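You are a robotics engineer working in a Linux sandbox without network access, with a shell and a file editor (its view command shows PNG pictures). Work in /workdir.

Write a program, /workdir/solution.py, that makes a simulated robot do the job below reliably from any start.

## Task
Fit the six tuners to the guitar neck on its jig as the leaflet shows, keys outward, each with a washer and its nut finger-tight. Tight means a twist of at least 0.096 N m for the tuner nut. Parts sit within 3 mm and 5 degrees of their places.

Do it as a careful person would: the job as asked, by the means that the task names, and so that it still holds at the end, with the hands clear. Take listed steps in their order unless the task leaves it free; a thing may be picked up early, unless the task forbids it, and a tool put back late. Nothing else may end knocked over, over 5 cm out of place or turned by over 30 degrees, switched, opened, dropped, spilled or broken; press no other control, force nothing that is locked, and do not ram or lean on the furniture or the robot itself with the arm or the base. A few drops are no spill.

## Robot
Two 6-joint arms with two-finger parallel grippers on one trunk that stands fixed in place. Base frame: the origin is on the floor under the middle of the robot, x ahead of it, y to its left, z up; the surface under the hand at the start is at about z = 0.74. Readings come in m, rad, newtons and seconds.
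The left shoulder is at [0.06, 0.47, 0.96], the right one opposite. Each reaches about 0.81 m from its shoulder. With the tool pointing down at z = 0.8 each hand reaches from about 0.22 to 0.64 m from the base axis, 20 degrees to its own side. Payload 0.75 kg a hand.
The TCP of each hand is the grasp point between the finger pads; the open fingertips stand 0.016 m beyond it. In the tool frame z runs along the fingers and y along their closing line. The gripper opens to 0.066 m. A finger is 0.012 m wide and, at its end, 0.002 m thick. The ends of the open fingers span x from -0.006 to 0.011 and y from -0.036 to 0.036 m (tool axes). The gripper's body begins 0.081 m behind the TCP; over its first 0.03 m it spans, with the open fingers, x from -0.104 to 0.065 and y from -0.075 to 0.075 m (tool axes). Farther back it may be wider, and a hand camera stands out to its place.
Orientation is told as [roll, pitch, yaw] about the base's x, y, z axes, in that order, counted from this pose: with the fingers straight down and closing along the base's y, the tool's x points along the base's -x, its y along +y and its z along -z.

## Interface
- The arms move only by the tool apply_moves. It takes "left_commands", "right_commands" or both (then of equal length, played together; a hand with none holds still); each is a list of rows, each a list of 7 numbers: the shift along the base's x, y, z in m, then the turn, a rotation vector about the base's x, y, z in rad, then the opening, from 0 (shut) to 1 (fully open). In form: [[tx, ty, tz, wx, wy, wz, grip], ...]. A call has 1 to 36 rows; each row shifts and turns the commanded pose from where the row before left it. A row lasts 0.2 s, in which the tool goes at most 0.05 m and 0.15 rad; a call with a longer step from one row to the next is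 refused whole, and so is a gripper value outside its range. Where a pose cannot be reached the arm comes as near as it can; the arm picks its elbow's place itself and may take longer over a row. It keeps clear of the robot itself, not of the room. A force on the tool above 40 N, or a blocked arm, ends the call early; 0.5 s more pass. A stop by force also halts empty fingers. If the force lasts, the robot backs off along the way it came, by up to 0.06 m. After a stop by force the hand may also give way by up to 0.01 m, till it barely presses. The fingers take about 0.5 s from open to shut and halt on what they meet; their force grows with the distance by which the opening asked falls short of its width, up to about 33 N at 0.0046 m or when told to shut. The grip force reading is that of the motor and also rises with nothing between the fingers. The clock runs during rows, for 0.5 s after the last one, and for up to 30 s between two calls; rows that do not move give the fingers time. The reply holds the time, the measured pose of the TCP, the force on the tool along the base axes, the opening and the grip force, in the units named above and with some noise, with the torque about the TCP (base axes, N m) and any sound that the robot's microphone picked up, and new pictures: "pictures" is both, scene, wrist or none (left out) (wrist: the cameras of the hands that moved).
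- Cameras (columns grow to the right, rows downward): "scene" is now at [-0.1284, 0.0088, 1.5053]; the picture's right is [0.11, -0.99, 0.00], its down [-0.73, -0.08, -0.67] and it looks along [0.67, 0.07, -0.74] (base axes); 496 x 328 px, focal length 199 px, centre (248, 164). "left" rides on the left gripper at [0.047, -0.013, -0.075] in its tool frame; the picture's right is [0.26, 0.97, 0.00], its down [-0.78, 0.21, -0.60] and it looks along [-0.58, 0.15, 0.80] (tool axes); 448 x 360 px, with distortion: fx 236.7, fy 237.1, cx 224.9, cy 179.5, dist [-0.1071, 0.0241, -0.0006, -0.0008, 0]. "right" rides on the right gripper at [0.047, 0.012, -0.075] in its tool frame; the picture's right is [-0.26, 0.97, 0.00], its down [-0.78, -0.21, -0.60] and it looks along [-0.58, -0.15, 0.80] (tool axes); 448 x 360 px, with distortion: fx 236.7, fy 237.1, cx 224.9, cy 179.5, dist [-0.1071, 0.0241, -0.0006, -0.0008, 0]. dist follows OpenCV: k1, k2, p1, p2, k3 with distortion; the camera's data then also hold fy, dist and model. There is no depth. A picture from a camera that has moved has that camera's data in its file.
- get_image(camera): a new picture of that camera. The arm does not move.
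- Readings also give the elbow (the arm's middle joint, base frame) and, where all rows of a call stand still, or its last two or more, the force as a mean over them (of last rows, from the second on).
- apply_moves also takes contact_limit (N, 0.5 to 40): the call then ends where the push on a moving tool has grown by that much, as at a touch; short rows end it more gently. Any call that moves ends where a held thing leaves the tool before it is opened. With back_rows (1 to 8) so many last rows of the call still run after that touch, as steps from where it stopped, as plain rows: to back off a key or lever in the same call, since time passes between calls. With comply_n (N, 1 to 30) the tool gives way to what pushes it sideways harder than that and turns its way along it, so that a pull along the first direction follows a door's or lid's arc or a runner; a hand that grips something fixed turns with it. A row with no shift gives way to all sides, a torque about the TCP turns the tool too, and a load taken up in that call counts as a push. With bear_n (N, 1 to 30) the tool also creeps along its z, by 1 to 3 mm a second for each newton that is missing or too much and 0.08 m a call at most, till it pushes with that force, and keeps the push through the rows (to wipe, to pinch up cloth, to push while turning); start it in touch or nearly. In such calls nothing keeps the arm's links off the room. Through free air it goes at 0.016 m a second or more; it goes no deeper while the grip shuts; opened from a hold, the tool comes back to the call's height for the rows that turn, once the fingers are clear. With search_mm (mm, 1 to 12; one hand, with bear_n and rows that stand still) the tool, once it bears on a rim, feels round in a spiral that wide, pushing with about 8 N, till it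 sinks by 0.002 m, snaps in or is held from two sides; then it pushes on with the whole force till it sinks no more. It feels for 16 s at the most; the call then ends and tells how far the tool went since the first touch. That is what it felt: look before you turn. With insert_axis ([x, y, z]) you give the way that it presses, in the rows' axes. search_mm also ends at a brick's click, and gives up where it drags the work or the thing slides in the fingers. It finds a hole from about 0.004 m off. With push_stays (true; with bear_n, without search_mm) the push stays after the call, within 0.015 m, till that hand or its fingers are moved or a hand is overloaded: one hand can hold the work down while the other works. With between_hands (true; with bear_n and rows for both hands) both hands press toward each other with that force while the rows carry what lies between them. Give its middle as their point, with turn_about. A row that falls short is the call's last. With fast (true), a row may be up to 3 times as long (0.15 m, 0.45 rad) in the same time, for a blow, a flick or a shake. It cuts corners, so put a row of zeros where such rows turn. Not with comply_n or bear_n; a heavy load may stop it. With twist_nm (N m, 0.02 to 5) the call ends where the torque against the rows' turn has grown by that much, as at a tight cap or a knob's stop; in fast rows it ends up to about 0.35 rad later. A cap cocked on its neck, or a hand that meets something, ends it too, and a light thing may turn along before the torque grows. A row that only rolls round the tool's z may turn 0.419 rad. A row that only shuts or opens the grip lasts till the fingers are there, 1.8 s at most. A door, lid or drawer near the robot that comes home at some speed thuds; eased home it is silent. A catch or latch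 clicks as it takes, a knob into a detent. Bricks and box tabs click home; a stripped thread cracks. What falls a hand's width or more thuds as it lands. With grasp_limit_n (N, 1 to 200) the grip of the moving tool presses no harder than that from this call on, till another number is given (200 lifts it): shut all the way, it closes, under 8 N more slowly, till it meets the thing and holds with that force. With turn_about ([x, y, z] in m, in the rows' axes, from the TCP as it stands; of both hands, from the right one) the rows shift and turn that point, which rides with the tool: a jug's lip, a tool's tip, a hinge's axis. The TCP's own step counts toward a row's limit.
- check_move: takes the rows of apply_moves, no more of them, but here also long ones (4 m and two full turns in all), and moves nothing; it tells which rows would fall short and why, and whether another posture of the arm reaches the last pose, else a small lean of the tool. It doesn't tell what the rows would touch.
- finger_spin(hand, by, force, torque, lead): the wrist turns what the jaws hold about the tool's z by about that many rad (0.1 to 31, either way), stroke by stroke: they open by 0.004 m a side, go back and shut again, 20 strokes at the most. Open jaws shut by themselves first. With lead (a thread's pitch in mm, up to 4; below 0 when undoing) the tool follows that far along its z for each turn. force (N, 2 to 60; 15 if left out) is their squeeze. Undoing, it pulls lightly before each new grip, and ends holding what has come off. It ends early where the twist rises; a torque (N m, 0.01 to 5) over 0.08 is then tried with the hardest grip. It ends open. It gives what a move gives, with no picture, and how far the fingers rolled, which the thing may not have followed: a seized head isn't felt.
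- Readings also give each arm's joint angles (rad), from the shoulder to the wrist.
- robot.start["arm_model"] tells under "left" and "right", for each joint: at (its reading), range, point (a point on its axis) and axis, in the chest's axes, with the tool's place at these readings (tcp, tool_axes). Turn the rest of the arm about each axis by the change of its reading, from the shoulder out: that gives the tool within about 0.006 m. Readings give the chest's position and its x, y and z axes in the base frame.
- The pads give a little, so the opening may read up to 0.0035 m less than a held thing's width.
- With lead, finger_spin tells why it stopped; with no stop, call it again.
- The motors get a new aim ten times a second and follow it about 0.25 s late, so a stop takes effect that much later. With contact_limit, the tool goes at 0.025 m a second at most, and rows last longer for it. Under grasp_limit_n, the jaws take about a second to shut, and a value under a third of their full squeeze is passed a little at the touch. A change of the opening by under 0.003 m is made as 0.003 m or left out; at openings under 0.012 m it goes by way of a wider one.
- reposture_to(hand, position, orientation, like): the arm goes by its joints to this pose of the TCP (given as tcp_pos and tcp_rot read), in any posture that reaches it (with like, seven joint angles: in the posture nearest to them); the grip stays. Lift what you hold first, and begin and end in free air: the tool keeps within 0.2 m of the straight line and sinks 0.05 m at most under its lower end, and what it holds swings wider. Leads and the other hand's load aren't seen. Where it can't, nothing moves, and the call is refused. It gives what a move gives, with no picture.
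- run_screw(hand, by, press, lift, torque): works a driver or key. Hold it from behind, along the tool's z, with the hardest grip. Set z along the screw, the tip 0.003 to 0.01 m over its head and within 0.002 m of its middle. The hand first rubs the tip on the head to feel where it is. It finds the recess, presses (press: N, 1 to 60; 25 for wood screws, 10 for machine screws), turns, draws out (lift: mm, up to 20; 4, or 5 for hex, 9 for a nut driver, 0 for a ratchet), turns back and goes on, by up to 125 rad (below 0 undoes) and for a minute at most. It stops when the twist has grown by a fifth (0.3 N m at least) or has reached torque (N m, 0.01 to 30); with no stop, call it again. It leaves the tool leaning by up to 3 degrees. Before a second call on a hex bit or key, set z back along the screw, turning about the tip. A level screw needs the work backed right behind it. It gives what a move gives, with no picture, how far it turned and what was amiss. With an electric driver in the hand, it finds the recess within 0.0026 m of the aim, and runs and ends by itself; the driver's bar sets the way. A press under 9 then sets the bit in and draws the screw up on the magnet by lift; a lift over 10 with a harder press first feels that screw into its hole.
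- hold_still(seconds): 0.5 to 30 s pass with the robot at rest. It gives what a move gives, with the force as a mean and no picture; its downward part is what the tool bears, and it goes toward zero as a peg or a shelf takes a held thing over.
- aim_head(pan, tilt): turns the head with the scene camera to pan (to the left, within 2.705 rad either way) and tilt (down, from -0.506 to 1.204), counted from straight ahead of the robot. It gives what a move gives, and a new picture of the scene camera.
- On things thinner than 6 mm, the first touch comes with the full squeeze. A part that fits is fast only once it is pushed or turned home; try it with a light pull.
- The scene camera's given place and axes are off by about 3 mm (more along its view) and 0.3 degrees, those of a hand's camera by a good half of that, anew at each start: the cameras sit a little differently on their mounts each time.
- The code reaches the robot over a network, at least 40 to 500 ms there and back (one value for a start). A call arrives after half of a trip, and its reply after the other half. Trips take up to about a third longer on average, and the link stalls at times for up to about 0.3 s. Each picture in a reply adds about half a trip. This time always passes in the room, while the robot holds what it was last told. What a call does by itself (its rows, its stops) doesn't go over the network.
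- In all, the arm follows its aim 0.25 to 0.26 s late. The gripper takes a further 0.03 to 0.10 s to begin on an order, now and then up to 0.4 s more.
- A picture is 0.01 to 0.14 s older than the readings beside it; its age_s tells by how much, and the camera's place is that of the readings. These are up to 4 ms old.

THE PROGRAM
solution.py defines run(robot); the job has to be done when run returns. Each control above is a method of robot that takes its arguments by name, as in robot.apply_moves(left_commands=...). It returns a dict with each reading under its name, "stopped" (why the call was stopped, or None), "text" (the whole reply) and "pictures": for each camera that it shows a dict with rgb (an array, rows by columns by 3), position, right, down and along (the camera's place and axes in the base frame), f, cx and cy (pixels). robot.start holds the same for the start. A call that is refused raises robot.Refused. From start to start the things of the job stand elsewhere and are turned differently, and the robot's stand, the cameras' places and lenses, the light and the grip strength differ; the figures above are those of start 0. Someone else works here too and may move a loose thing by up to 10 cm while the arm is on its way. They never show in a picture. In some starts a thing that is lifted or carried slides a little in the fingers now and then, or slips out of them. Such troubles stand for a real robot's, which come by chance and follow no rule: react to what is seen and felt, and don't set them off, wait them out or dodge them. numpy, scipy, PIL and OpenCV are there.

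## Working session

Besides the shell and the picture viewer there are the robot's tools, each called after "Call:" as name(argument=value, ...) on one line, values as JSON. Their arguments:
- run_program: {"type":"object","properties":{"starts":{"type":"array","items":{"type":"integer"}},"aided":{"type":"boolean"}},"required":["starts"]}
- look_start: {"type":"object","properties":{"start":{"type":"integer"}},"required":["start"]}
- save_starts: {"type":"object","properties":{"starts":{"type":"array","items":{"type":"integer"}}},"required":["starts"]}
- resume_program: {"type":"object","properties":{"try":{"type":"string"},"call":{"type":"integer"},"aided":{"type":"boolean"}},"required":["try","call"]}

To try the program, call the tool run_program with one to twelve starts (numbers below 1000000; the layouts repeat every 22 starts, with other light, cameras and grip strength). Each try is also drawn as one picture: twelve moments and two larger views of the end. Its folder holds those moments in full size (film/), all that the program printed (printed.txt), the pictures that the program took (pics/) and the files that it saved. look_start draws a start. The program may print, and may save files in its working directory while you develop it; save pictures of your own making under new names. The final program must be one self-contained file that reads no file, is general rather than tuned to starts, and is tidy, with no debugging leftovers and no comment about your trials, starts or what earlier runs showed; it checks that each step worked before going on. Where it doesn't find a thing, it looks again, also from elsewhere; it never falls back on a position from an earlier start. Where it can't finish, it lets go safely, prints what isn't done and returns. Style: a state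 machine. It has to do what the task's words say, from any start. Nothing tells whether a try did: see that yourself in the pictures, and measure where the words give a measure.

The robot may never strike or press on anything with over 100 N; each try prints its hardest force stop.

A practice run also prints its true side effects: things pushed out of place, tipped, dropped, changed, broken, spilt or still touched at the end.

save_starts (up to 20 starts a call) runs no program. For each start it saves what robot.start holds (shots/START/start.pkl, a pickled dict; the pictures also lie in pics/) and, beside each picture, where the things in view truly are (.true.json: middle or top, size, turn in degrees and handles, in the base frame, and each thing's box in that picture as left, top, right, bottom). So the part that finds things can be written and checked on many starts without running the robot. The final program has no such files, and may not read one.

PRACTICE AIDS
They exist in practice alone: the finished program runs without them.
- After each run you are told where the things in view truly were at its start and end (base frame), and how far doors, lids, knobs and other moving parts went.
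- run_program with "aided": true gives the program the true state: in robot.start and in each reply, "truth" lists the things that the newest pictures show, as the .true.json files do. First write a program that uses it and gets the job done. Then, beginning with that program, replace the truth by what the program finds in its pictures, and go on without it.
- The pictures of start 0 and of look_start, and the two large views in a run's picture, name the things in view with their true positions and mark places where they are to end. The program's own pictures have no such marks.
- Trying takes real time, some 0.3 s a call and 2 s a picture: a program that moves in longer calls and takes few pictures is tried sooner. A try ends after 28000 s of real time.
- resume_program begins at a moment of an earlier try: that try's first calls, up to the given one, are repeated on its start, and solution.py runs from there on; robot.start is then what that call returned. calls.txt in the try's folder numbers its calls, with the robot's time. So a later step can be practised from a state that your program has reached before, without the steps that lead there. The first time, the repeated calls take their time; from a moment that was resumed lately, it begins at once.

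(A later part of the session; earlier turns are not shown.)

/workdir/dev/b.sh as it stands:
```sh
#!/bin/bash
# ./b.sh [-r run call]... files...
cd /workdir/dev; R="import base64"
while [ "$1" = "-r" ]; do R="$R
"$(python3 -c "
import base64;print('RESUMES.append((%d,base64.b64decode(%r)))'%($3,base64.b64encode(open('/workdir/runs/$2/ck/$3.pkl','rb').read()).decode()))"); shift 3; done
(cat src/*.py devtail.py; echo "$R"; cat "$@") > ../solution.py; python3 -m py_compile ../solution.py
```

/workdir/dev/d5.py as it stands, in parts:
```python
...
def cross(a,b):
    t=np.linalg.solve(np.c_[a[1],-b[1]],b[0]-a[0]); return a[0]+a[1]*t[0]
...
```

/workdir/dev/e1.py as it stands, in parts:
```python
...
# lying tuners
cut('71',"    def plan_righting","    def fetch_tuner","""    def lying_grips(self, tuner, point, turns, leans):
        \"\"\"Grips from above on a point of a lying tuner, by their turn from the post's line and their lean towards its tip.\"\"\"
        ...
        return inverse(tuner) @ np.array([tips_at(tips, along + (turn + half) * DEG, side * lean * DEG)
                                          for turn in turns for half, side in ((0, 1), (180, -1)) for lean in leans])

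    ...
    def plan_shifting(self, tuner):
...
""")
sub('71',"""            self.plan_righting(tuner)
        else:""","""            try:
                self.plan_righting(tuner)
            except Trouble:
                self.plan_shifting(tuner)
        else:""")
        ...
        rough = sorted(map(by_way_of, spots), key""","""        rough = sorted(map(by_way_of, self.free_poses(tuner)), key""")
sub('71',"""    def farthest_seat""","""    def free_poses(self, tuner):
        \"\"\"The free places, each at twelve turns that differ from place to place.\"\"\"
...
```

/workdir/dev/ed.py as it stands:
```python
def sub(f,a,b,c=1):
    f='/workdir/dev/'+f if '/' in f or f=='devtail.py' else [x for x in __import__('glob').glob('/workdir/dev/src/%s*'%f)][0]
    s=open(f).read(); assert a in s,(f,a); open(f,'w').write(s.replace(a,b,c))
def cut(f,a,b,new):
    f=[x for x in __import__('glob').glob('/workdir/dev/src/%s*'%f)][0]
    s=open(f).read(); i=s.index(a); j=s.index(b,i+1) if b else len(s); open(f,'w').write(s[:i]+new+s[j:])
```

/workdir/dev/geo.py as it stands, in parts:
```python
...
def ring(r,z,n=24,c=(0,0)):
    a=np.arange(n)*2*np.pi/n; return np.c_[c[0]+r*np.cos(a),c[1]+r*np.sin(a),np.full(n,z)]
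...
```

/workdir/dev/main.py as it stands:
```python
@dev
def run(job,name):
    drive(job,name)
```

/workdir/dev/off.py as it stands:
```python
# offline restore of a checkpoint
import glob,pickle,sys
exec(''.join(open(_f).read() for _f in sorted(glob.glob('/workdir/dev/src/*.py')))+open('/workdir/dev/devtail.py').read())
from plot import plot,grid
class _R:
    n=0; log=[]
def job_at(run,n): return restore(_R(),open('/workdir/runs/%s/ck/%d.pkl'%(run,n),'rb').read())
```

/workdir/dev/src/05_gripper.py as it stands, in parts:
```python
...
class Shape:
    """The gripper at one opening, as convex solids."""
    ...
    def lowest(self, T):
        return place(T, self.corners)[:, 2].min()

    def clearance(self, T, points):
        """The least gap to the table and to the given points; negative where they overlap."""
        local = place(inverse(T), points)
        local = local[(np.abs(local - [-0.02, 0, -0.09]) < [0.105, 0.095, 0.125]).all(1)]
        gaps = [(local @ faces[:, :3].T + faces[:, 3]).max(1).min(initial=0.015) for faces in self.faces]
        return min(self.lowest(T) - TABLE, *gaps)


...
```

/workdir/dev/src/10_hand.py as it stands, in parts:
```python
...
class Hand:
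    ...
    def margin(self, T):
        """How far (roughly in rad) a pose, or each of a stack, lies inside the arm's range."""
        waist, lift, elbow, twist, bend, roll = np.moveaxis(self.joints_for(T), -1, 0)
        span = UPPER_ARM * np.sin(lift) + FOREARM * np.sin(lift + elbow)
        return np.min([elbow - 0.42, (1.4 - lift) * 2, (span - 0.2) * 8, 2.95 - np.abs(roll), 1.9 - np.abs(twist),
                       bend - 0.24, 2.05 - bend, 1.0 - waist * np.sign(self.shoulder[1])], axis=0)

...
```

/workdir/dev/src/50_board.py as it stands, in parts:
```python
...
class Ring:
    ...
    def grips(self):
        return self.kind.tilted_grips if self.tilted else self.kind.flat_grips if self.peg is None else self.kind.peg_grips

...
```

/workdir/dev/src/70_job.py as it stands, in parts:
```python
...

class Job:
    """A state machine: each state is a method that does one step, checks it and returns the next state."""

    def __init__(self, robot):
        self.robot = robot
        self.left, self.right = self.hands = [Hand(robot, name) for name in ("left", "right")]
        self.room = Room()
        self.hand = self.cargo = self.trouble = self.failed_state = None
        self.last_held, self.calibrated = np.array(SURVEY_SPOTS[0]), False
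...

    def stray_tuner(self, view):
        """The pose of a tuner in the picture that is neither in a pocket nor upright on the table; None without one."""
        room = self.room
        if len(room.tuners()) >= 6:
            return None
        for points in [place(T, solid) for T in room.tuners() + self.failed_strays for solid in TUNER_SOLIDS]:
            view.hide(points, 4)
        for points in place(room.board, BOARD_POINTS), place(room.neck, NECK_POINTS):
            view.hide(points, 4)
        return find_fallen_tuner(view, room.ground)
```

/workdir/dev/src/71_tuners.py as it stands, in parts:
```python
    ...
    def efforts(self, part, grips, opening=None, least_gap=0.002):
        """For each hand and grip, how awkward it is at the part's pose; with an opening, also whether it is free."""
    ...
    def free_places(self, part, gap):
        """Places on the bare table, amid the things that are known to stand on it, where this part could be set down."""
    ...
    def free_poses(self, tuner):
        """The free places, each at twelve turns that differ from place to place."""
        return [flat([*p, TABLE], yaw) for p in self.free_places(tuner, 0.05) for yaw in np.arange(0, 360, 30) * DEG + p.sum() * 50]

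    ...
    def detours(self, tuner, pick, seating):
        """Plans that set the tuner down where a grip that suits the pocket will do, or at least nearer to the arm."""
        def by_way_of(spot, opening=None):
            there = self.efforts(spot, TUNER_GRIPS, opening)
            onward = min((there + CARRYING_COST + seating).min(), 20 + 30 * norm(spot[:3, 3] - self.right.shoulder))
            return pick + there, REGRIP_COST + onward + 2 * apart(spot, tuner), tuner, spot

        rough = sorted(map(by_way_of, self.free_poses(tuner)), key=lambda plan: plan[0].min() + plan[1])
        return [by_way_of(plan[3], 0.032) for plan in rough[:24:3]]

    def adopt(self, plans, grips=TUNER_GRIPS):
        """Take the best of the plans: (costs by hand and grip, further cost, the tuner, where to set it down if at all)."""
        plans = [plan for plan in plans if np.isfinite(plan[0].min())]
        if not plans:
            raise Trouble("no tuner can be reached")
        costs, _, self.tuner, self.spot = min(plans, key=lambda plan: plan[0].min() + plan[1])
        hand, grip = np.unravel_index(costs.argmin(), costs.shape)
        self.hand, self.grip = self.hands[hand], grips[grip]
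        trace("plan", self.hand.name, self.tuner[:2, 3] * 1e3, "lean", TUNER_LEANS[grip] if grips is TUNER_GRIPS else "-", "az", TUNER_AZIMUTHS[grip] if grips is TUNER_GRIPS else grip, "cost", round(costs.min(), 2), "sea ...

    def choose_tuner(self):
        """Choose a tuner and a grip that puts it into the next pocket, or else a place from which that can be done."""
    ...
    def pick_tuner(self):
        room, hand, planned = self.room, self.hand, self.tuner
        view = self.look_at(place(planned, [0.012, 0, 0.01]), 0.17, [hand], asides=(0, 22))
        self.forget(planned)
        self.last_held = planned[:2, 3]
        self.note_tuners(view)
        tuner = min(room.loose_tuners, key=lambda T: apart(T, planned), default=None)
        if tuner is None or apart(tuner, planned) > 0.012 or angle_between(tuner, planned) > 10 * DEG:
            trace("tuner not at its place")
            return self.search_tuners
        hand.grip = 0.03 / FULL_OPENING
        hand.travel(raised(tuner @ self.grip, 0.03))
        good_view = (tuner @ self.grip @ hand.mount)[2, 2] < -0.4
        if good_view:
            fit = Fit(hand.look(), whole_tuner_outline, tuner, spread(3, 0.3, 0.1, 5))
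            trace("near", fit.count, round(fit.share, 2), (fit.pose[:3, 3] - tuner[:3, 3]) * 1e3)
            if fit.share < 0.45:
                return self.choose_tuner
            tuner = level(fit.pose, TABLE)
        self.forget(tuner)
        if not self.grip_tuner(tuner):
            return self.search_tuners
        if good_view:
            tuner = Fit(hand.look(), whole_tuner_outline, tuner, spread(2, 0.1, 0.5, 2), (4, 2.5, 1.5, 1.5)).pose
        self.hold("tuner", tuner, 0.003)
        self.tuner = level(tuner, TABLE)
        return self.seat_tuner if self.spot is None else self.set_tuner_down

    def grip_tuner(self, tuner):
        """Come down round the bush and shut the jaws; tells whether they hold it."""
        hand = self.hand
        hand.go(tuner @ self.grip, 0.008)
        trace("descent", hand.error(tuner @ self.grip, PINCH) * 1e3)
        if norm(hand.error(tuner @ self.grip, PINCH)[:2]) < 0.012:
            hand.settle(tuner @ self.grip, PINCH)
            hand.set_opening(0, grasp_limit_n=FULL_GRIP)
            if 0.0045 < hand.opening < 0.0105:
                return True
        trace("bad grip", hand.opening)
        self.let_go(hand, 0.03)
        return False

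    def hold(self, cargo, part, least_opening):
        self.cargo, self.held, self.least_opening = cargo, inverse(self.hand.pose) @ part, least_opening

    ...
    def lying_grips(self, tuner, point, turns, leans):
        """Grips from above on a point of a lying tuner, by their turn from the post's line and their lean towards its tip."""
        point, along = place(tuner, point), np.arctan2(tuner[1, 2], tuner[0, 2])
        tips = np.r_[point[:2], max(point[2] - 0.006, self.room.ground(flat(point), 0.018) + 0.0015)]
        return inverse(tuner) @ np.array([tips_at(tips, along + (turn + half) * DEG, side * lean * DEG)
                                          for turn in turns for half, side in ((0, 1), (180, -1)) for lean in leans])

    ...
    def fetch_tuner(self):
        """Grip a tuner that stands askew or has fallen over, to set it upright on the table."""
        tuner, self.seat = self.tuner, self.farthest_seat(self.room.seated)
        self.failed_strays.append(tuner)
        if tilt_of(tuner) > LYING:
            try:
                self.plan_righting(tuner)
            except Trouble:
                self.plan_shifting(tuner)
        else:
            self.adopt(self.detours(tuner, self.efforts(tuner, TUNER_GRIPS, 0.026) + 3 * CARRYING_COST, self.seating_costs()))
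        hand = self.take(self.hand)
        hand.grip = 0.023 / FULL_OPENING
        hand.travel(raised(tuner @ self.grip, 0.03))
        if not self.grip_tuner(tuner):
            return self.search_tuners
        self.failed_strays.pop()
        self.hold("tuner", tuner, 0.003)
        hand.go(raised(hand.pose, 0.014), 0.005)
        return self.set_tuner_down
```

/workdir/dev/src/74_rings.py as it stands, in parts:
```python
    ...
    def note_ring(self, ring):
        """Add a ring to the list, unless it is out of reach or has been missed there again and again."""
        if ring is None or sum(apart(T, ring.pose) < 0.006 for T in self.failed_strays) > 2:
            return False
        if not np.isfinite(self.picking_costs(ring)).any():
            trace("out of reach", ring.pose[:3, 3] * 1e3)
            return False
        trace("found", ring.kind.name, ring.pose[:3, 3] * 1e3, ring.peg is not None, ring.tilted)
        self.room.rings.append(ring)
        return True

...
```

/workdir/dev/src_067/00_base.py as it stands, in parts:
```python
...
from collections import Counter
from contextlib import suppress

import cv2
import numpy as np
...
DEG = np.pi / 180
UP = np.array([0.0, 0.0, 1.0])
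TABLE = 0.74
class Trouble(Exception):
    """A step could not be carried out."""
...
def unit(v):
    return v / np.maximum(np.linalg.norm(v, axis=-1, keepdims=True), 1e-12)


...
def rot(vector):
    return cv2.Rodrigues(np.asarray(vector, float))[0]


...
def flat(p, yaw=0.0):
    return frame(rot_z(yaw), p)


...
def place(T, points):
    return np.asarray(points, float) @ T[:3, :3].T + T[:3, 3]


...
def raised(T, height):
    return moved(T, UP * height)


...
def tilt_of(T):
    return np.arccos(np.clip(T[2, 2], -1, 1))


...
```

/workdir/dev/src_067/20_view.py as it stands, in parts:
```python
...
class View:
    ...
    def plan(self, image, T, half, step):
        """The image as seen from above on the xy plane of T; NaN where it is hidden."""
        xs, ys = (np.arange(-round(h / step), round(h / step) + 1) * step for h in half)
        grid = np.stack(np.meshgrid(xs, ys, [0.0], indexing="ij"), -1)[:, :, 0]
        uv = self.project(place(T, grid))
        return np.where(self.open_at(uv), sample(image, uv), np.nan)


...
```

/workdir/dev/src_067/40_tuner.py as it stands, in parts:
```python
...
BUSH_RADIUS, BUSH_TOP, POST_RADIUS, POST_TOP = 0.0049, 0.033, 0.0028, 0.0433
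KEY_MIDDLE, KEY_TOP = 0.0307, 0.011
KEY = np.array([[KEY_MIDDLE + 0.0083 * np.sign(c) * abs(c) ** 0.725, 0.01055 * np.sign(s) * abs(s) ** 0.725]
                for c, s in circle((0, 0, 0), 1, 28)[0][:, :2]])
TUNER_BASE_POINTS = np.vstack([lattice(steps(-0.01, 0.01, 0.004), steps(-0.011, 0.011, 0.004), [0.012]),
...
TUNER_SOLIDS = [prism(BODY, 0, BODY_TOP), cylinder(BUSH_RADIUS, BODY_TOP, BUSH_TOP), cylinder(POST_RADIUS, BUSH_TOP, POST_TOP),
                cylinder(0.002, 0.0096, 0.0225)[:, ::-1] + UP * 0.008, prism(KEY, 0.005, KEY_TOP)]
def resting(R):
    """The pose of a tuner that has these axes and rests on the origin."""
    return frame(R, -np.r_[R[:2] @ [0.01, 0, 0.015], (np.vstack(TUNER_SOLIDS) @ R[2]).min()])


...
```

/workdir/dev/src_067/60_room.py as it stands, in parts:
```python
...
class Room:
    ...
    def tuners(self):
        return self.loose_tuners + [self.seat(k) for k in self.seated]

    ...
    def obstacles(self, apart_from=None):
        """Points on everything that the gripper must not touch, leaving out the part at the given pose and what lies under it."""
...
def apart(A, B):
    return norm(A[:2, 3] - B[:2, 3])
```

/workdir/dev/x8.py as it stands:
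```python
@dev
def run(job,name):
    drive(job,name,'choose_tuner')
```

```bash
cd /workdir/dev; python3 - <<'E'
from ed import *
sub('71',"""    def grip_tuner(self, tuner):
        \"\"\"Come down round the bush and shut the jaws; tells whether they hold it.\"\"\"""","""    def grip_tuner(self, tuner, least_opening):
        \"\"\"Come down round the tuner and shut the jaws; tells whether they hold it.\"\"\"""")
sub('71',"if 0.0045 < hand.opening < 0.0105:","if least_opening < hand.opening < 0.0105:")
sub('71',"""        if not self.grip_tuner(tuner):
            return self.search_tuners
        if good_view""","""        if not self.grip_tuner(tuner, 0.0045):
            return self.search_tuners
        if good_view""")
sub('71',"""        if not self.grip_tuner(tuner):
            return self.search_tuners
        self.failed_strays.pop()
        self.hold("tuner", tuner, 0.003)""","""        if not self.grip_tuner(tuner, 0.0032):
            return self.search_tuners
        self.failed_strays.pop()
        self.hold("tuner", tuner, 0.002)""")
sub('71',"""        self.failed_strays.append(tuner)
""","""        self.failed_strays.append(tuner)
        self.last_held = tuner[:2, 3]
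""")
sub('70',"""        for points in [place(T, solid) for T in room.tuners() + self.failed_strays for solid in TUNER_SOLIDS]:""","""        given_up = [T for T in self.failed_strays if self.failures_at(T) > 1]
        for points in [place(T, solid) for T in room.tuners() + given_up for solid in TUNER_SOLIDS]:""")
sub('70',"""    def stray_tuner(self, view):""","""    def failures_at(self, pose):
        return sum(apart(T, pose) < 0.006 for T in self.failed_strays)

    def stray_tuner(self, view):""")
sub('74',"sum(apart(T, ring.pose) < 0.006 for T in self.failed_strays) > 2","self.failures_at(ring.pose) > 2")
E
./b.sh -r 067_start123 144 x8.py
```

```text
(no output)
```

Call:
resume_program(try="067_start123", call=144, aided=true)

```text
start 123: the program ran to its end; ended at 265 s after 4 calls; force stops 0; side effects: none; picture: runs/069_start123/film.png
truly, at the start (base frame, m): guitar neck middle [0.374, 0.273, 0.754], turned -89.0 degrees; tuner middle [0.448, -0.324, 0.762], turned 145.0 degrees; fibre washer middle [0.543, -0.132, 0.761], turned -106.0 degrees; tuner middle [0.356, -0.085, 0.762], turned 128.0 degrees; fibre washer middle [0.576, -0.141, 0.761], turned -106.0 degrees; tuner middle [0.381, -0.15, 0.762], turned 68.0 degrees; fibre washer middle [0.609, -0.151, 0.761], turned -106.0 degrees; tuner middle [0.45, 0.142, 0.762], turned 178.0 degrees; fibre washer middle [0.534, -0.164, 0.761], turned -106.0 degrees; tuner middle [0.627, 0.165, 0.762], turned -152.0 degrees; fibre washer middle [0.566, -0.174, 0.761], turned -106.0 degrees; tuner middle [0.653, -0.324, 0.762], turned -23.0 degrees; fibre washer middle [0.599, -0.183, 0.761], turned -106.0 degrees; tuner nut middle [0.524, -0.197, 0.763], turned -106.0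 degrees; tuner nut middle [0.557, -0.207, 0.763], turned -106.0 degrees; tuner nut middle [0.59, -0.216, 0.763], turned -106.0 degrees
truly, at the end (base frame, m): guitar neck middle [0.374, 0.273, 0.754], turned -89.0 degrees; tuner middle [0.356, -0.085, 0.762], turned 128.0 degrees; tuner middle [0.381, -0.15, 0.762], turned 68.0 degrees; tuner middle [0.582, 0.054, 0.774], turned 90.0 degrees; tuner middle [0.599, 0.136, 0.751], turned 11.0 degrees; fibre washer middle [0.599, -0.183, 0.761], turned -106.0 degrees; tuner nut middle [0.59, -0.216, 0.763], turned -106.0 degrees; tuner nut middle [0.58, -0.249, 0.763], turned -106.0 degrees; tuner leaflet middle [0.829, 0.068, 0.873], turned -78.0 degrees; peg board middle [0.562, -0.19, 0.752], turned -106.0 degrees
```

```bash
cd /workdir/dev; cut -c1-170 ../runs/069_start123/out.txt | grep -v "fallen \[\]" | head -70
```

```text
== search_tuners [144]
fallen [(88, 0.58, 0.76), (93, 0.57, 0.74)]
fallen [(106, 0.71, 0.82), (100, 0.65, 0.8)]
== fetch_tuner [148]
!! TROUBLE Trouble no tuner can be reached 148
== recover [148]
== next_step [148]
== choose_tuner [148] (held)
```

```bash
cd /workdir/dev; cat > z7.py <<'E'
exec(open('mock.py').read())
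job,name=job_at('069_start123',148); tuner=job.failed_strays[0]
np.set_printoptions(precision=1,linewidth=220)
print(tuner[:3,3]*1e3,tilt_of(tuner)/DEG)
for point,turn,leans in [(UP * 0.027, turn, range(-24, 50, 8)) for turn in (0, -18, 18)]+[([KEY_MIDDLE, 0, 0.008], turn, range(-48, 50, 8)) for turn in (90, 72, 108)]:
    G=job.lying_grips(tuner,point,[turn],leans); P=tuner@G
    m=np.minimum(job.left.margin(P),job.left.margin(raised(P,0.06)))
    ob=job.room.obstacles(apart_from=tuner); sh=Shape(0.022)
    print(turn,'z',P[0,2,3]*1e3,[(k,round(m[k],2),round(sh.clearance(P[k],ob)*1e3,1)) for k in range(len(G)) if m[k]>-0.1])
E
python3 z7.py 2>&1 | cut -c1-250 | tail -20
```

```text
[623.9 140.2 750.8] 90.39579640532655
0 z 771.2092154010801 []
-18 z 771.2092154010801 [(7, 0.09, -0.7), (8, 0.14, -3.3), (9, 0.13, -4.7), (17, 0.03, 4.3), (18, 0.12, -0.1), (19, 0.13, -4.6)]
18 z 771.20921540108 []
90 z 770.6563465761421 [(0, 0.09, 2.0), (1, 0.13, 2.8), (2, 0.28, 3.2), (3, 0.46, 3.3), (4, 0.22, 3.1), (13, 0.1, -4.3), (14, 0.12, 2.8), (15, 0.26, 3.2), (16, 0.42, 3.3), (17, 0.3, 3.1), (18, -0.04, 2.4)]
72 z 770.6563465761423 [(0, 0.4, 3.6), (1, 0.41, 3.4), (2, 0.5, 3.2), (3, 0.34, 2.5), (4, 0.12, 1.6), (13, 0.4, -4.3), (14, 0.41, 3.4), (15, 0.48, 3.2), (16, 0.39, 2.5), (17, 0.19, 1.7)]
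108 z 770.6563465761421 [(1, -0.07, 1.9), (2, 0.17, 1.3), (3, 0.43, 1.9), (4, 0.25, 2.1), (14, -0.1, 1.9), (15, -0.03, 1.3), (16, -0.05, 1.9), (17, -0.06, 2.1), (18, -0.07, 1.9)]
```

```bash
cd /workdir/dev; cat > z7.py <<'E'
exec(open('mock.py').read())
job,name=job_at('069_start123',148); tuner=job.failed_strays[0]
np.set_printoptions(precision=1,linewidth=220)
def ad(plans,grips):
    for p in plans: print(p[0].min(),p[1],p[3][:3,3]*1e3, np.min([Shape(0.03).lowest(p[3]@G) for G in grips[[100,60]]])-TABLE)
job.adopt=ad
job.plan_shifting(tuner)
print(len(job.free_places(tuner,0.05)))
E
python3 z7.py 2>&1 | cut -c1-250 | tail -20
```

```text
inf 0.6430520404161802 [ 461.9 -107.3  750.8] 0.013499999999999956
inf 0.8690730648159055 [ 435.4 -286.4  750.8] 0.013499999999999956
inf 0.7529385893176186 [ 410.6 -280.5  750.8] 0.013499999999999956
inf 0.8161016769984948 [ 404.6 -305.3  750.8] 0.013499999999999956
inf 0.8004423808289782 [ 429.4 -311.2  750.8] 0.013499999999999956
inf 0.6989090340680622 [ 412.4 -250.3  750.8] 0.013499999999999956
inf 0.8836555617459265 [ 403.7 -274.3  750.8] 0.013499999999999956
inf 0.708082709649844 [ 427.6 -283.   750.8] 0.013499999999999956
inf 1.0705783717460284 [ 436.3 -259.   750.8] 0.013499999999999956
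inf 1.0394667380620566 [ 402.9 -243.3  750.8] 0.013499999999999956
13
```

```bash
cd /workdir/dev; python3 - <<'E'
from ed import *
cut('71',"    def free_poses","    def farthest_seat","""    def plans_by_table(self, tuner, by_way_of):
        \"\"\"A few of the best plans that set the tuner down somewhere; obstacles are checked only for the promising ones.\"\"\"
        spots = [flat([*p, TABLE], yaw) for p in self.free_places(tuner, 0.05) for yaw in np.arange(0, 360, 30) * DEG + p.sum() * 50]
        rough = sorted(((plan_cost(by_way_of(spot)), spot) for spot in spots), key=lambda entry: entry[0])
        plans = (by_way_of(spot, 0.032) for cost, spot in rough[::3] + rough[1::3] + rough[2::3] if cost < np.inf)
        return list(islice((plan for plan in plans if plan_cost(plan) < np.inf), 8))

""")
sub('71',"""        rough = sorted(map(by_way_of, self.free_poses(tuner)), key=lambda plan: plan[0].min() + plan[1])
        return [by_way_of(plan[3], 0.032) for plan in rough[:24:3]]
""","""        return self.plans_by_table(tuner, by_way_of)
""")
sub('71',"""        plans = [plan for plan in plans if np.isfinite(plan[0].min())]
        if not plans:
            raise Trouble("no tuner can be reached")
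        costs, _, self.tuner, self.spot = min(plans, key=lambda plan: plan[0].min() + plan[1])
""","""        if min(map(plan_cost, plans), default=np.inf) == np.inf:
            raise Trouble("no tuner can be reached")
        costs, _, self.tuner, self.spot = min(plans, key=plan_cost)
""")
sub('71',"""        \"\"\"Take the best of the plans: (costs by hand and grip, further cost, the tuner, where to set it down if at all).\"\"\"
""","""        \"\"\"Take the best of the plans.\"\"\"
""")
sub('70',"""class Job:""","""def plan_cost(plan):
    \"\"\"A plan for a tuner is (costs by hand and grip, further cost, the tuner, where to set it down if at all).\"\"\"
    return plan[0].min() + plan[1]


class Job:""")
sub('00',"from contextlib import suppress\n","from contextlib import suppress\nfrom itertools import islice\n")
cut('71',"    def plan_righting","    def fetch_tuner","""    def rightings(self, tuner, grips, tilt):
        \"\"\"Plans that tip a lying tuner up to this tilt, from which it drops onto its base.\"\"\"
        def by_way_of(spot, opening=None):
            return picks + self.efforts(spot @ rest, grips, opening), 8 * tilt ** 2 + 2 * apart(spot, tuner), tuner, spot @ rest

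        rest, shape = resting(rot(unit(np.cross(tuner[:3, 2], UP)) * (tilt_of(tuner) - tilt)) @ tuner[:3, :3]), Shape(0.026)
        picks = self.efforts(tuner, grips, 0.022, 0.001) + [0 if shape.lowest(rest @ G) > 0.006 else np.inf for G in grips]
        return self.plans_by_table(tuner, by_way_of)

    def plan_righting(self, tuner):
        \"\"\"Plan to set a lying tuner upright by its bush, or else to lay it down where that can be done.\"\"\"
        def by_way_of(spot, opening=None):
            onward = self.efforts(spot @ rest, steep, opening).min() + apart(spot, tuner)
            return picks + self.efforts(spot @ rest, grips, opening), onward, tuner, spot @ rest

        grips = self.lying_grips(tuner, BUSH_MIDDLE, 0, range(0, 50, 6))
        plans = [plan for tilt in (0, 10, 20, 28) for plan in self.rightings(tuner, grips, tilt * DEG)]
        if not plans:
            rest, steep = resting(tuner[:3, :3]), self.lying_grips(tuner, BUSH_MIDDLE, 0, [36, 42])
            families = [(skew, self.lying_grips(tuner, point, turn + skew, range(lowest, 50, 8))) for skew in (0, -18, 18)
                        for point, turn, lowest in ((BUSH_MIDDLE, 0, -24), (KEY_CENTRE, 90, -48))]
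            picks = np.hstack([self.efforts(tuner, family, 0.022, 0.001) + abs(skew) / 18 for skew, family in families])
            grips = np.vstack([family for _, family in families])
            plans = self.plans_by_table(tuner, by_way_of)
        self.adopt(plans, grips)

""")
sub('71',"""            try:
                self.plan_righting(tuner)
            except Trouble:
                self.plan_shifting(tuner)
""","""            self.plan_righting(tuner)
""")
sub('71',"def lying_grips(self, tuner, point, turns, leans):","def lying_grips(self, tuner, point, turn, leans):")
sub('71',"for turn in turns for half, side","for half, side")
sub('40',"KEY_MIDDLE, KEY_TOP = 0.0307, 0.011\n","KEY_MIDDLE, KEY_TOP = 0.0307, 0.011\nBUSH_MIDDLE, KEY_CENTRE = UP * 0.027, np.array([KEY_MIDDLE, 0, 0.008])\n")
E
cat > z7.py <<'E'
exec(open('mock.py').read())
for run,n in (('069_start123',148),('067_start123',148),('060_start104',346)):
    job,name=job_at(run,n); tuner=job.failed_strays[0]; job.seat=0
    t=time.time()
    try: job.plan_righting(tuner)
    except Trouble as e: print(e)
    print(time.time()-t)
for run,n in (('067_start123',125),('067_start112',683)):
    job,name=job_at(run,n); t=time.time(); job.choose_tuner(); print(time.time()-t)
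E
python3 z7.py 2>&1 | cut -c1-250 | tail -20
```

```text
plan left [623.94 140.21] lean - az 35 cost 1.61 seat 0 spot [ 467.69 -124.33]
0.7731575965881348
plan left [623.88 140.06] lean - az 35 cost 1.61 seat 0 spot [ 467.67 -124.4 ]
0.7787721157073975
plan left [691.84 156.66] lean - az 31 cost 1.08 seat 0 spot [ 342.92 -148.74]
1.442190170288086
plan left [634.5 155.8] lean -24 az 190 cost 2.48 seat 1 spot None
0.4912548065185547
plan right [ 625.05 -245.8 ] lean 22 az 70 cost 0.64 seat 4 spot [300.  -62.5]
5.304095983505249
```

```bash
cd /workdir/dev; ./b.sh -r 067_start123 144 x8.py
```

```text
(no output)
```

Call:
resume_program(try="067_start123", call=144, aided=true)

```text
start 123: the program ran to its end; ended at 357 s after 68 calls; force stops 0; side effects: none; picture: runs/070_start123/film.png
truly, at the start (base frame, m): guitar neck middle [0.374, 0.273, 0.754], turned -89.0 degrees; tuner middle [0.448, -0.324, 0.762], turned 145.0 degrees; fibre washer middle [0.543, -0.132, 0.761], turned -106.0 degrees; tuner middle [0.356, -0.085, 0.762], turned 128.0 degrees; fibre washer middle [0.576, -0.141, 0.761], turned -106.0 degrees; tuner middle [0.381, -0.15, 0.762], turned 68.0 degrees; fibre washer middle [0.609, -0.151, 0.761], turned -106.0 degrees; tuner middle [0.45, 0.142, 0.762], turned 178.0 degrees; fibre washer middle [0.534, -0.164, 0.761], turned -106.0 degrees; tuner middle [0.627, 0.165, 0.762], turned -152.0 degrees; fibre washer middle [0.566, -0.174, 0.761], turned -106.0 degrees; tuner middle [0.653, -0.324, 0.762], turned -23.0 degrees; fibre washer middle [0.599, -0.183, 0.761], turned -106.0 degrees; tuner nut middle [0.524, -0.197, 0.763], turned -106.0 degrees; tuner nut middle [0.557, -0.207, 0.763], turned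 -106.0 degrees; tuner nut middle [0.59, -0.216, 0.763], turned -106.0 degrees
truly, at the end (base frame, m): guitar neck middle [0.374, 0.273, 0.754], turned -89.0 degrees; tuner middle [0.582, 0.016, 0.774], turned 90.0 degrees; tuner middle [0.356, -0.085, 0.762], turned 128.0 degrees; tuner middle [0.381, -0.15, 0.762], turned 68.0 degrees; tuner middle [0.582, 0.054, 0.774], turned 90.0 degrees; tuner middle [0.422, -0.234, 0.762], turned 130.0 degrees; peg board middle [0.562, -0.19, 0.752], turned -106.0 degrees
```

```bash
cd /workdir/dev; cut -c1-170 ../runs/070_start123/out.txt | grep -v "fallen \[\]" | head -70
```

```text
== search_tuners [144]
fallen [(87, 0.59, 0.78), (90, 0.59, 0.76)]
fallen [(97, 0.68, 0.81), (92, 0.65, 0.78)]
== fetch_tuner [148]
plan left [624.23 140.62] lean - az 35 cost 1.6 seat 1 spot [ 467.7  -124.24]
descent [ 0.81  1.52 -0.75]
== set_tuner_down [167]
    down 10 [ 0.87 -3.36 -2.3 ] 2
== search_tuners [183]
fallen [(97, 0.6, 0.78), (101, 0.65, 0.78)]
fallen [(91, 0.58, 0.76), (105, 0.63, 0.77)]
== fetch_tuner [189]
plan right [ 468.34 -130.52] lean - az 3 cost 1.21 seat 1 spot [ 413.25 -245.18]
descent [ 2.95 -1.02  1.76]
== set_tuner_down [200]
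    down 7 [ 2.17  2.24 -0.19] 2
== choose_tuner [212] (held)
```

```bash
cd /workdir/runs; for d in 067_start*; do echo "$d: $(grep -h '^== ' $d/out.txt | awk '{print $2}' | sort | uniq -c | awk '$2~/pick_tuner|withdraw|search_|check_nut|grip_nut|take_tuner|press_w|choose_ring|pick_neck|align/ {printf "%s=%s ", $2,$1}') SLIP=$(grep -c SLIP $d/out.txt) $(grep '^== plan_strokes' $d/out.txt | head -1 | awk '{print $3}') $(grep '^== finish' $d/out.txt | awk '{print $3}')"; done; grep -h "^top" 067_start*/out.txt | awk '{print $5}' | sort -n | uniq -c | tr '\n' ' '
```

```text
067_start110: align_neck=1 check_nut=25 choose_ring=12 grip_nut=191 pick_neck=1 pick_tuner=8 search_tuners=1 withdraw_tuner=1  SLIP=4 [705] [2265]
067_start111: align_neck=1 check_nut=32 choose_ring=12 grip_nut=159 pick_neck=1 pick_tuner=9 search_tuners=1 withdraw_tuner=2  SLIP=10 [722] [2432]
067_start112: align_neck=1 check_nut=25 choose_ring=16 grip_nut=67 pick_neck=1 pick_tuner=24 press_washer=4 search_ring=8 search_tuners=2 withdraw_tuner=13  SLIP=0 [1325] [2321]
067_start113: align_neck=1 check_nut=21 choose_ring=12 grip_nut=148 pick_neck=1 pick_tuner=7 press_washer=2 search_tuners=1 withdraw_tuner=1  SLIP=3 [707] [2021]
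067_start117: align_neck=1 check_nut=21 choose_ring=12 grip_nut=74 pick_neck=1 pick_tuner=7 search_tuners=1 withdraw_tuner=1  SLIP=0 [615] [1461]
067_start119: align_neck=1 check_nut=18 choose_ring=12 grip_nut=75 pick_neck=1 pick_tuner=8 search_tuners=2  SLIP=0 [529] [1311]
067_start121: align_neck=2 check_nut=20 choose_ring=12 grip_nut=75 pick_neck=6 pick_tuner=9 press_washer=4 search_tuners=2 take_tuner_out=3  SLIP=0 [887] [1645]
067_start123: pick_tuner=14 search_tuners=7 withdraw_tuner=6  SLIP=0  [686]
067_start126: align_neck=1 check_nut=35 choose_ring=12 grip_nut=163 pick_neck=1 pick_tuner=10 press_washer=1 search_tuners=1 withdraw_tuner=2  SLIP=9 [732] [2291]
067_start127: align_neck=1 check_nut=19 choose_ring=12 grip_nut=74 pick_neck=1 pick_tuner=8 search_tuners=2 take_tuner_out=1  SLIP=0 [631] [1501]
067_start20: align_neck=1 check_nut=19 choose_ring=12 grip_nut=72 pick_neck=1 pick_tuner=12 search_tuners=2 withdraw_tuner=4  SLIP=0 [809] [1794]
067_start21: align_neck=1 check_nut=26 choose_ring=13 grip_nut=144 pick_neck=1 pick_tuner=12 press_washer=2 search_ring=1 search_tuners=3 withdraw_tuner=3  SLIP=6 [863] [2072]
   1129 0      90 1      17 2       3 3       2 4       1 6 
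```

```bash
cd /workdir/runs; grep -h -B2 "SLIP" 067_start*/out.txt | grep "SLIP" | cut -c1-130 | head -30; sed -n '/TROUBLE Lost/,+42p' 067_start21/out.txt | cut -c1-140 | grep -v "posts\|^near" | head -40
```

```text
     turned 61 [-3.67 -0.25 -4.29] op 4.8 0.03 [(0.783, -55.0)] RESISTED   SLIP
     turned 61 [-2.95 -0.14 -4.1 ] op 4.7 0.01 [(0.783, -57.0)] RESISTED   SLIP
     turned 58 [-2.75 -0.32 -4.61] op 4.6 -0.06 [] RESISTED   SLIP
     turned 28 [-2.29 -0.76 -4.88] op 5.0 0.15 [(0.783, -111.0)]  trial  SLIP
     turned 81 [-1.47  0.61 -2.6 ] op 4.8 -0.03 [(0.783, -90.0)] RESISTED   SLIP
     turned 18 [-0.82 -0.02 -2.61] op 4.8 -0.11 [(0.783, -90.0)] RESISTED   SLIP
     turned 18 [-1.93  0.68 -2.65] op 4.8 -0.02 [(0.783, -90.0)] RESISTED   SLIP
     turned 18 [-2.39  0.75 -2.34] op 4.8 -0.03 [(0.783, -90.0)] RESISTED   SLIP
     turned 28 [-2.01  0.38 -3.11] op 4.5 0.19 [(0.783, -97.0)]  trial  SLIP
     turned 18 [-1.75  0.67 -2.8 ] op 4.5 -0.05 [(0.783, -98.0)] RESISTED   SLIP
     turned 19 [-2.45  0.53 -2.68] op 4.5 -0.08 [(0.783, -98.0)] RESISTED   SLIP
     turned 23 [-1.16  0.04 -2.54] op 4.5 0.05 [(0.783, -98.0)] RESISTED   SLIP
     turned 11 [-1.06  0.83 -2.9 ] op 4.5 -0.11 [(0.788, -114.0)] RESISTED   SLIP
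     turned 62 [-1.13  1.57 -2.54] op 4.8 -0.06 [(0.783, -35.0)] RESISTED   SLIP
     turned 60 [-1.42 -1.39 -4.32] op 4.6 -0.08 [(0.783, -134.0)] RESISTED   SLIP
     turned 30 [-1.79 -2.27 -4.39] op 4.8 -0.05 [(0.783, -134.0)] RESISTED   SLIP
     turned 30 [-1.58 -2.55 -4.79] op 4.3 -0.04 [(0.783, -135.0)] RESISTED   SLIP
     turned 28 [-3.64  2.28 -5.34] op 4.2 0.01 []  trial  SLIP
     turned 14 [-1.67  1.01 -3.72] op 4.5 0.13 [(0.783, -49.0)]  trial  SLIP
     turned 28 [-3.32  3.48 -5.93] op 5.0 0.02 [(0.783, -50.0)]    SLIP
     turned 29 [-0.55  1.57 -4.98] op 4.8 0.06 [(0.784, -49.0)]    SLIP
     turned 30 [-1.44  2.   -4.44] op 5.3 0.07 [(0.783, -49.0)]    SLIP
     turned 28 [-1.8   1.67 -4.22] op 4.5 0.04 [(0.783, -52.0)]  trial  SLIP
     turned 29 [-1.89  2.31 -4.09] op 5.3 0.08 [(0.783, -52.0)]    SLIP
     turned 30 [-1.85  2.48 -4.64] op 5.3 0.06 [(0.783, -52.0)]    SLIP
     turned 14 [-2.08  1.44 -3.75] op 5.3 0.07 [(0.783, -53.0)]  trial  SLIP
     turned 90 [-1.39  0.64 -3.93] op 5.2 0.1 [(0.783, -84.0)]    SLIP
     turned 60 [-1.08  6.33 -5.51] op 4.8 0.14 [(0.783, -21.0)] RESISTED   SLIP
     turned 30 [-1.57  1.4  -4.23] op 4.4 0.04 [(0.783, -21.0)]    SLIP
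     turned 26 [-1.3   0.83 -4.57] op 4.4 0.13 [(0.783, -21.0)]    SLIP
!! TROUBLE Lost a part slipped out of the fingers 654
== recover [654]
== next_step [656]
== choose_ring [656]
relocate 1.0 [ 0.14  0.54 -1.57] -0.08391539957314025
plan washer 1 right [ 524.6  -151.47] lean -36 yaws 97 60 cost 4.36 peg 
== pick_ring [658]
  shut 4 [ 0.5   0.74 -0.45] op 17.6 [([0.529, -0.147, 0.762], 4)]
  lifted [1.32 0.74 8.34] op 17.6 [([0.529, -0.146, 0.77], 3)] [0.752]
== place_ring [667]
in hand 34 0.79 [-0.1   0.11  0.07] [-3.97 -1.2  -0.08] [([0.465, 0.105, 0.805], 6)]
in hand 37 0.84 [-0.04  0.06  0.08] [-0.63 -0.52  0.02] [([0.468, 0.105, 0.798], 6)]
  settled [-0.3  -0.44 -1.1 ]
== check_washer [682]
after 0 [([0.468, 0.104, 0.783], 29)]
washer 0.31
== search_ring [684]
washer 0.69
plan washer 1 left [ 524.6  -151.47] lean -45 yaws -53 260 cost 0.41 peg 
== check_washer [688]
after 0 [([0.468, 0.104, 0.783], 29)]
washer 0.81
flat 11 0.39 [-0.04 -1.64 27.8 ]
== press_washer [690]
    down 4 [ 0.76  0.34 -0.72] 0
== check_washer [698]
after 1 [([0.467, 0.104, 0.779], 0)]
washer 0.83
flat 11 0.38 [-0.03 -1.29 27.66]
== press_washer [700]
    down 5 [ 1.51  0.39 -0.31] 0
== check_washer [711]
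after 2 [([0.468, 0.104, 0.779], 0)]
washer 0.83
flat 19 0.68 [ 0.44 -1.4  27.7 ]
```

```bash
cd /workdir/dev; ./b.sh main.py; cp -r src src_071
```

```text
(no output)
```

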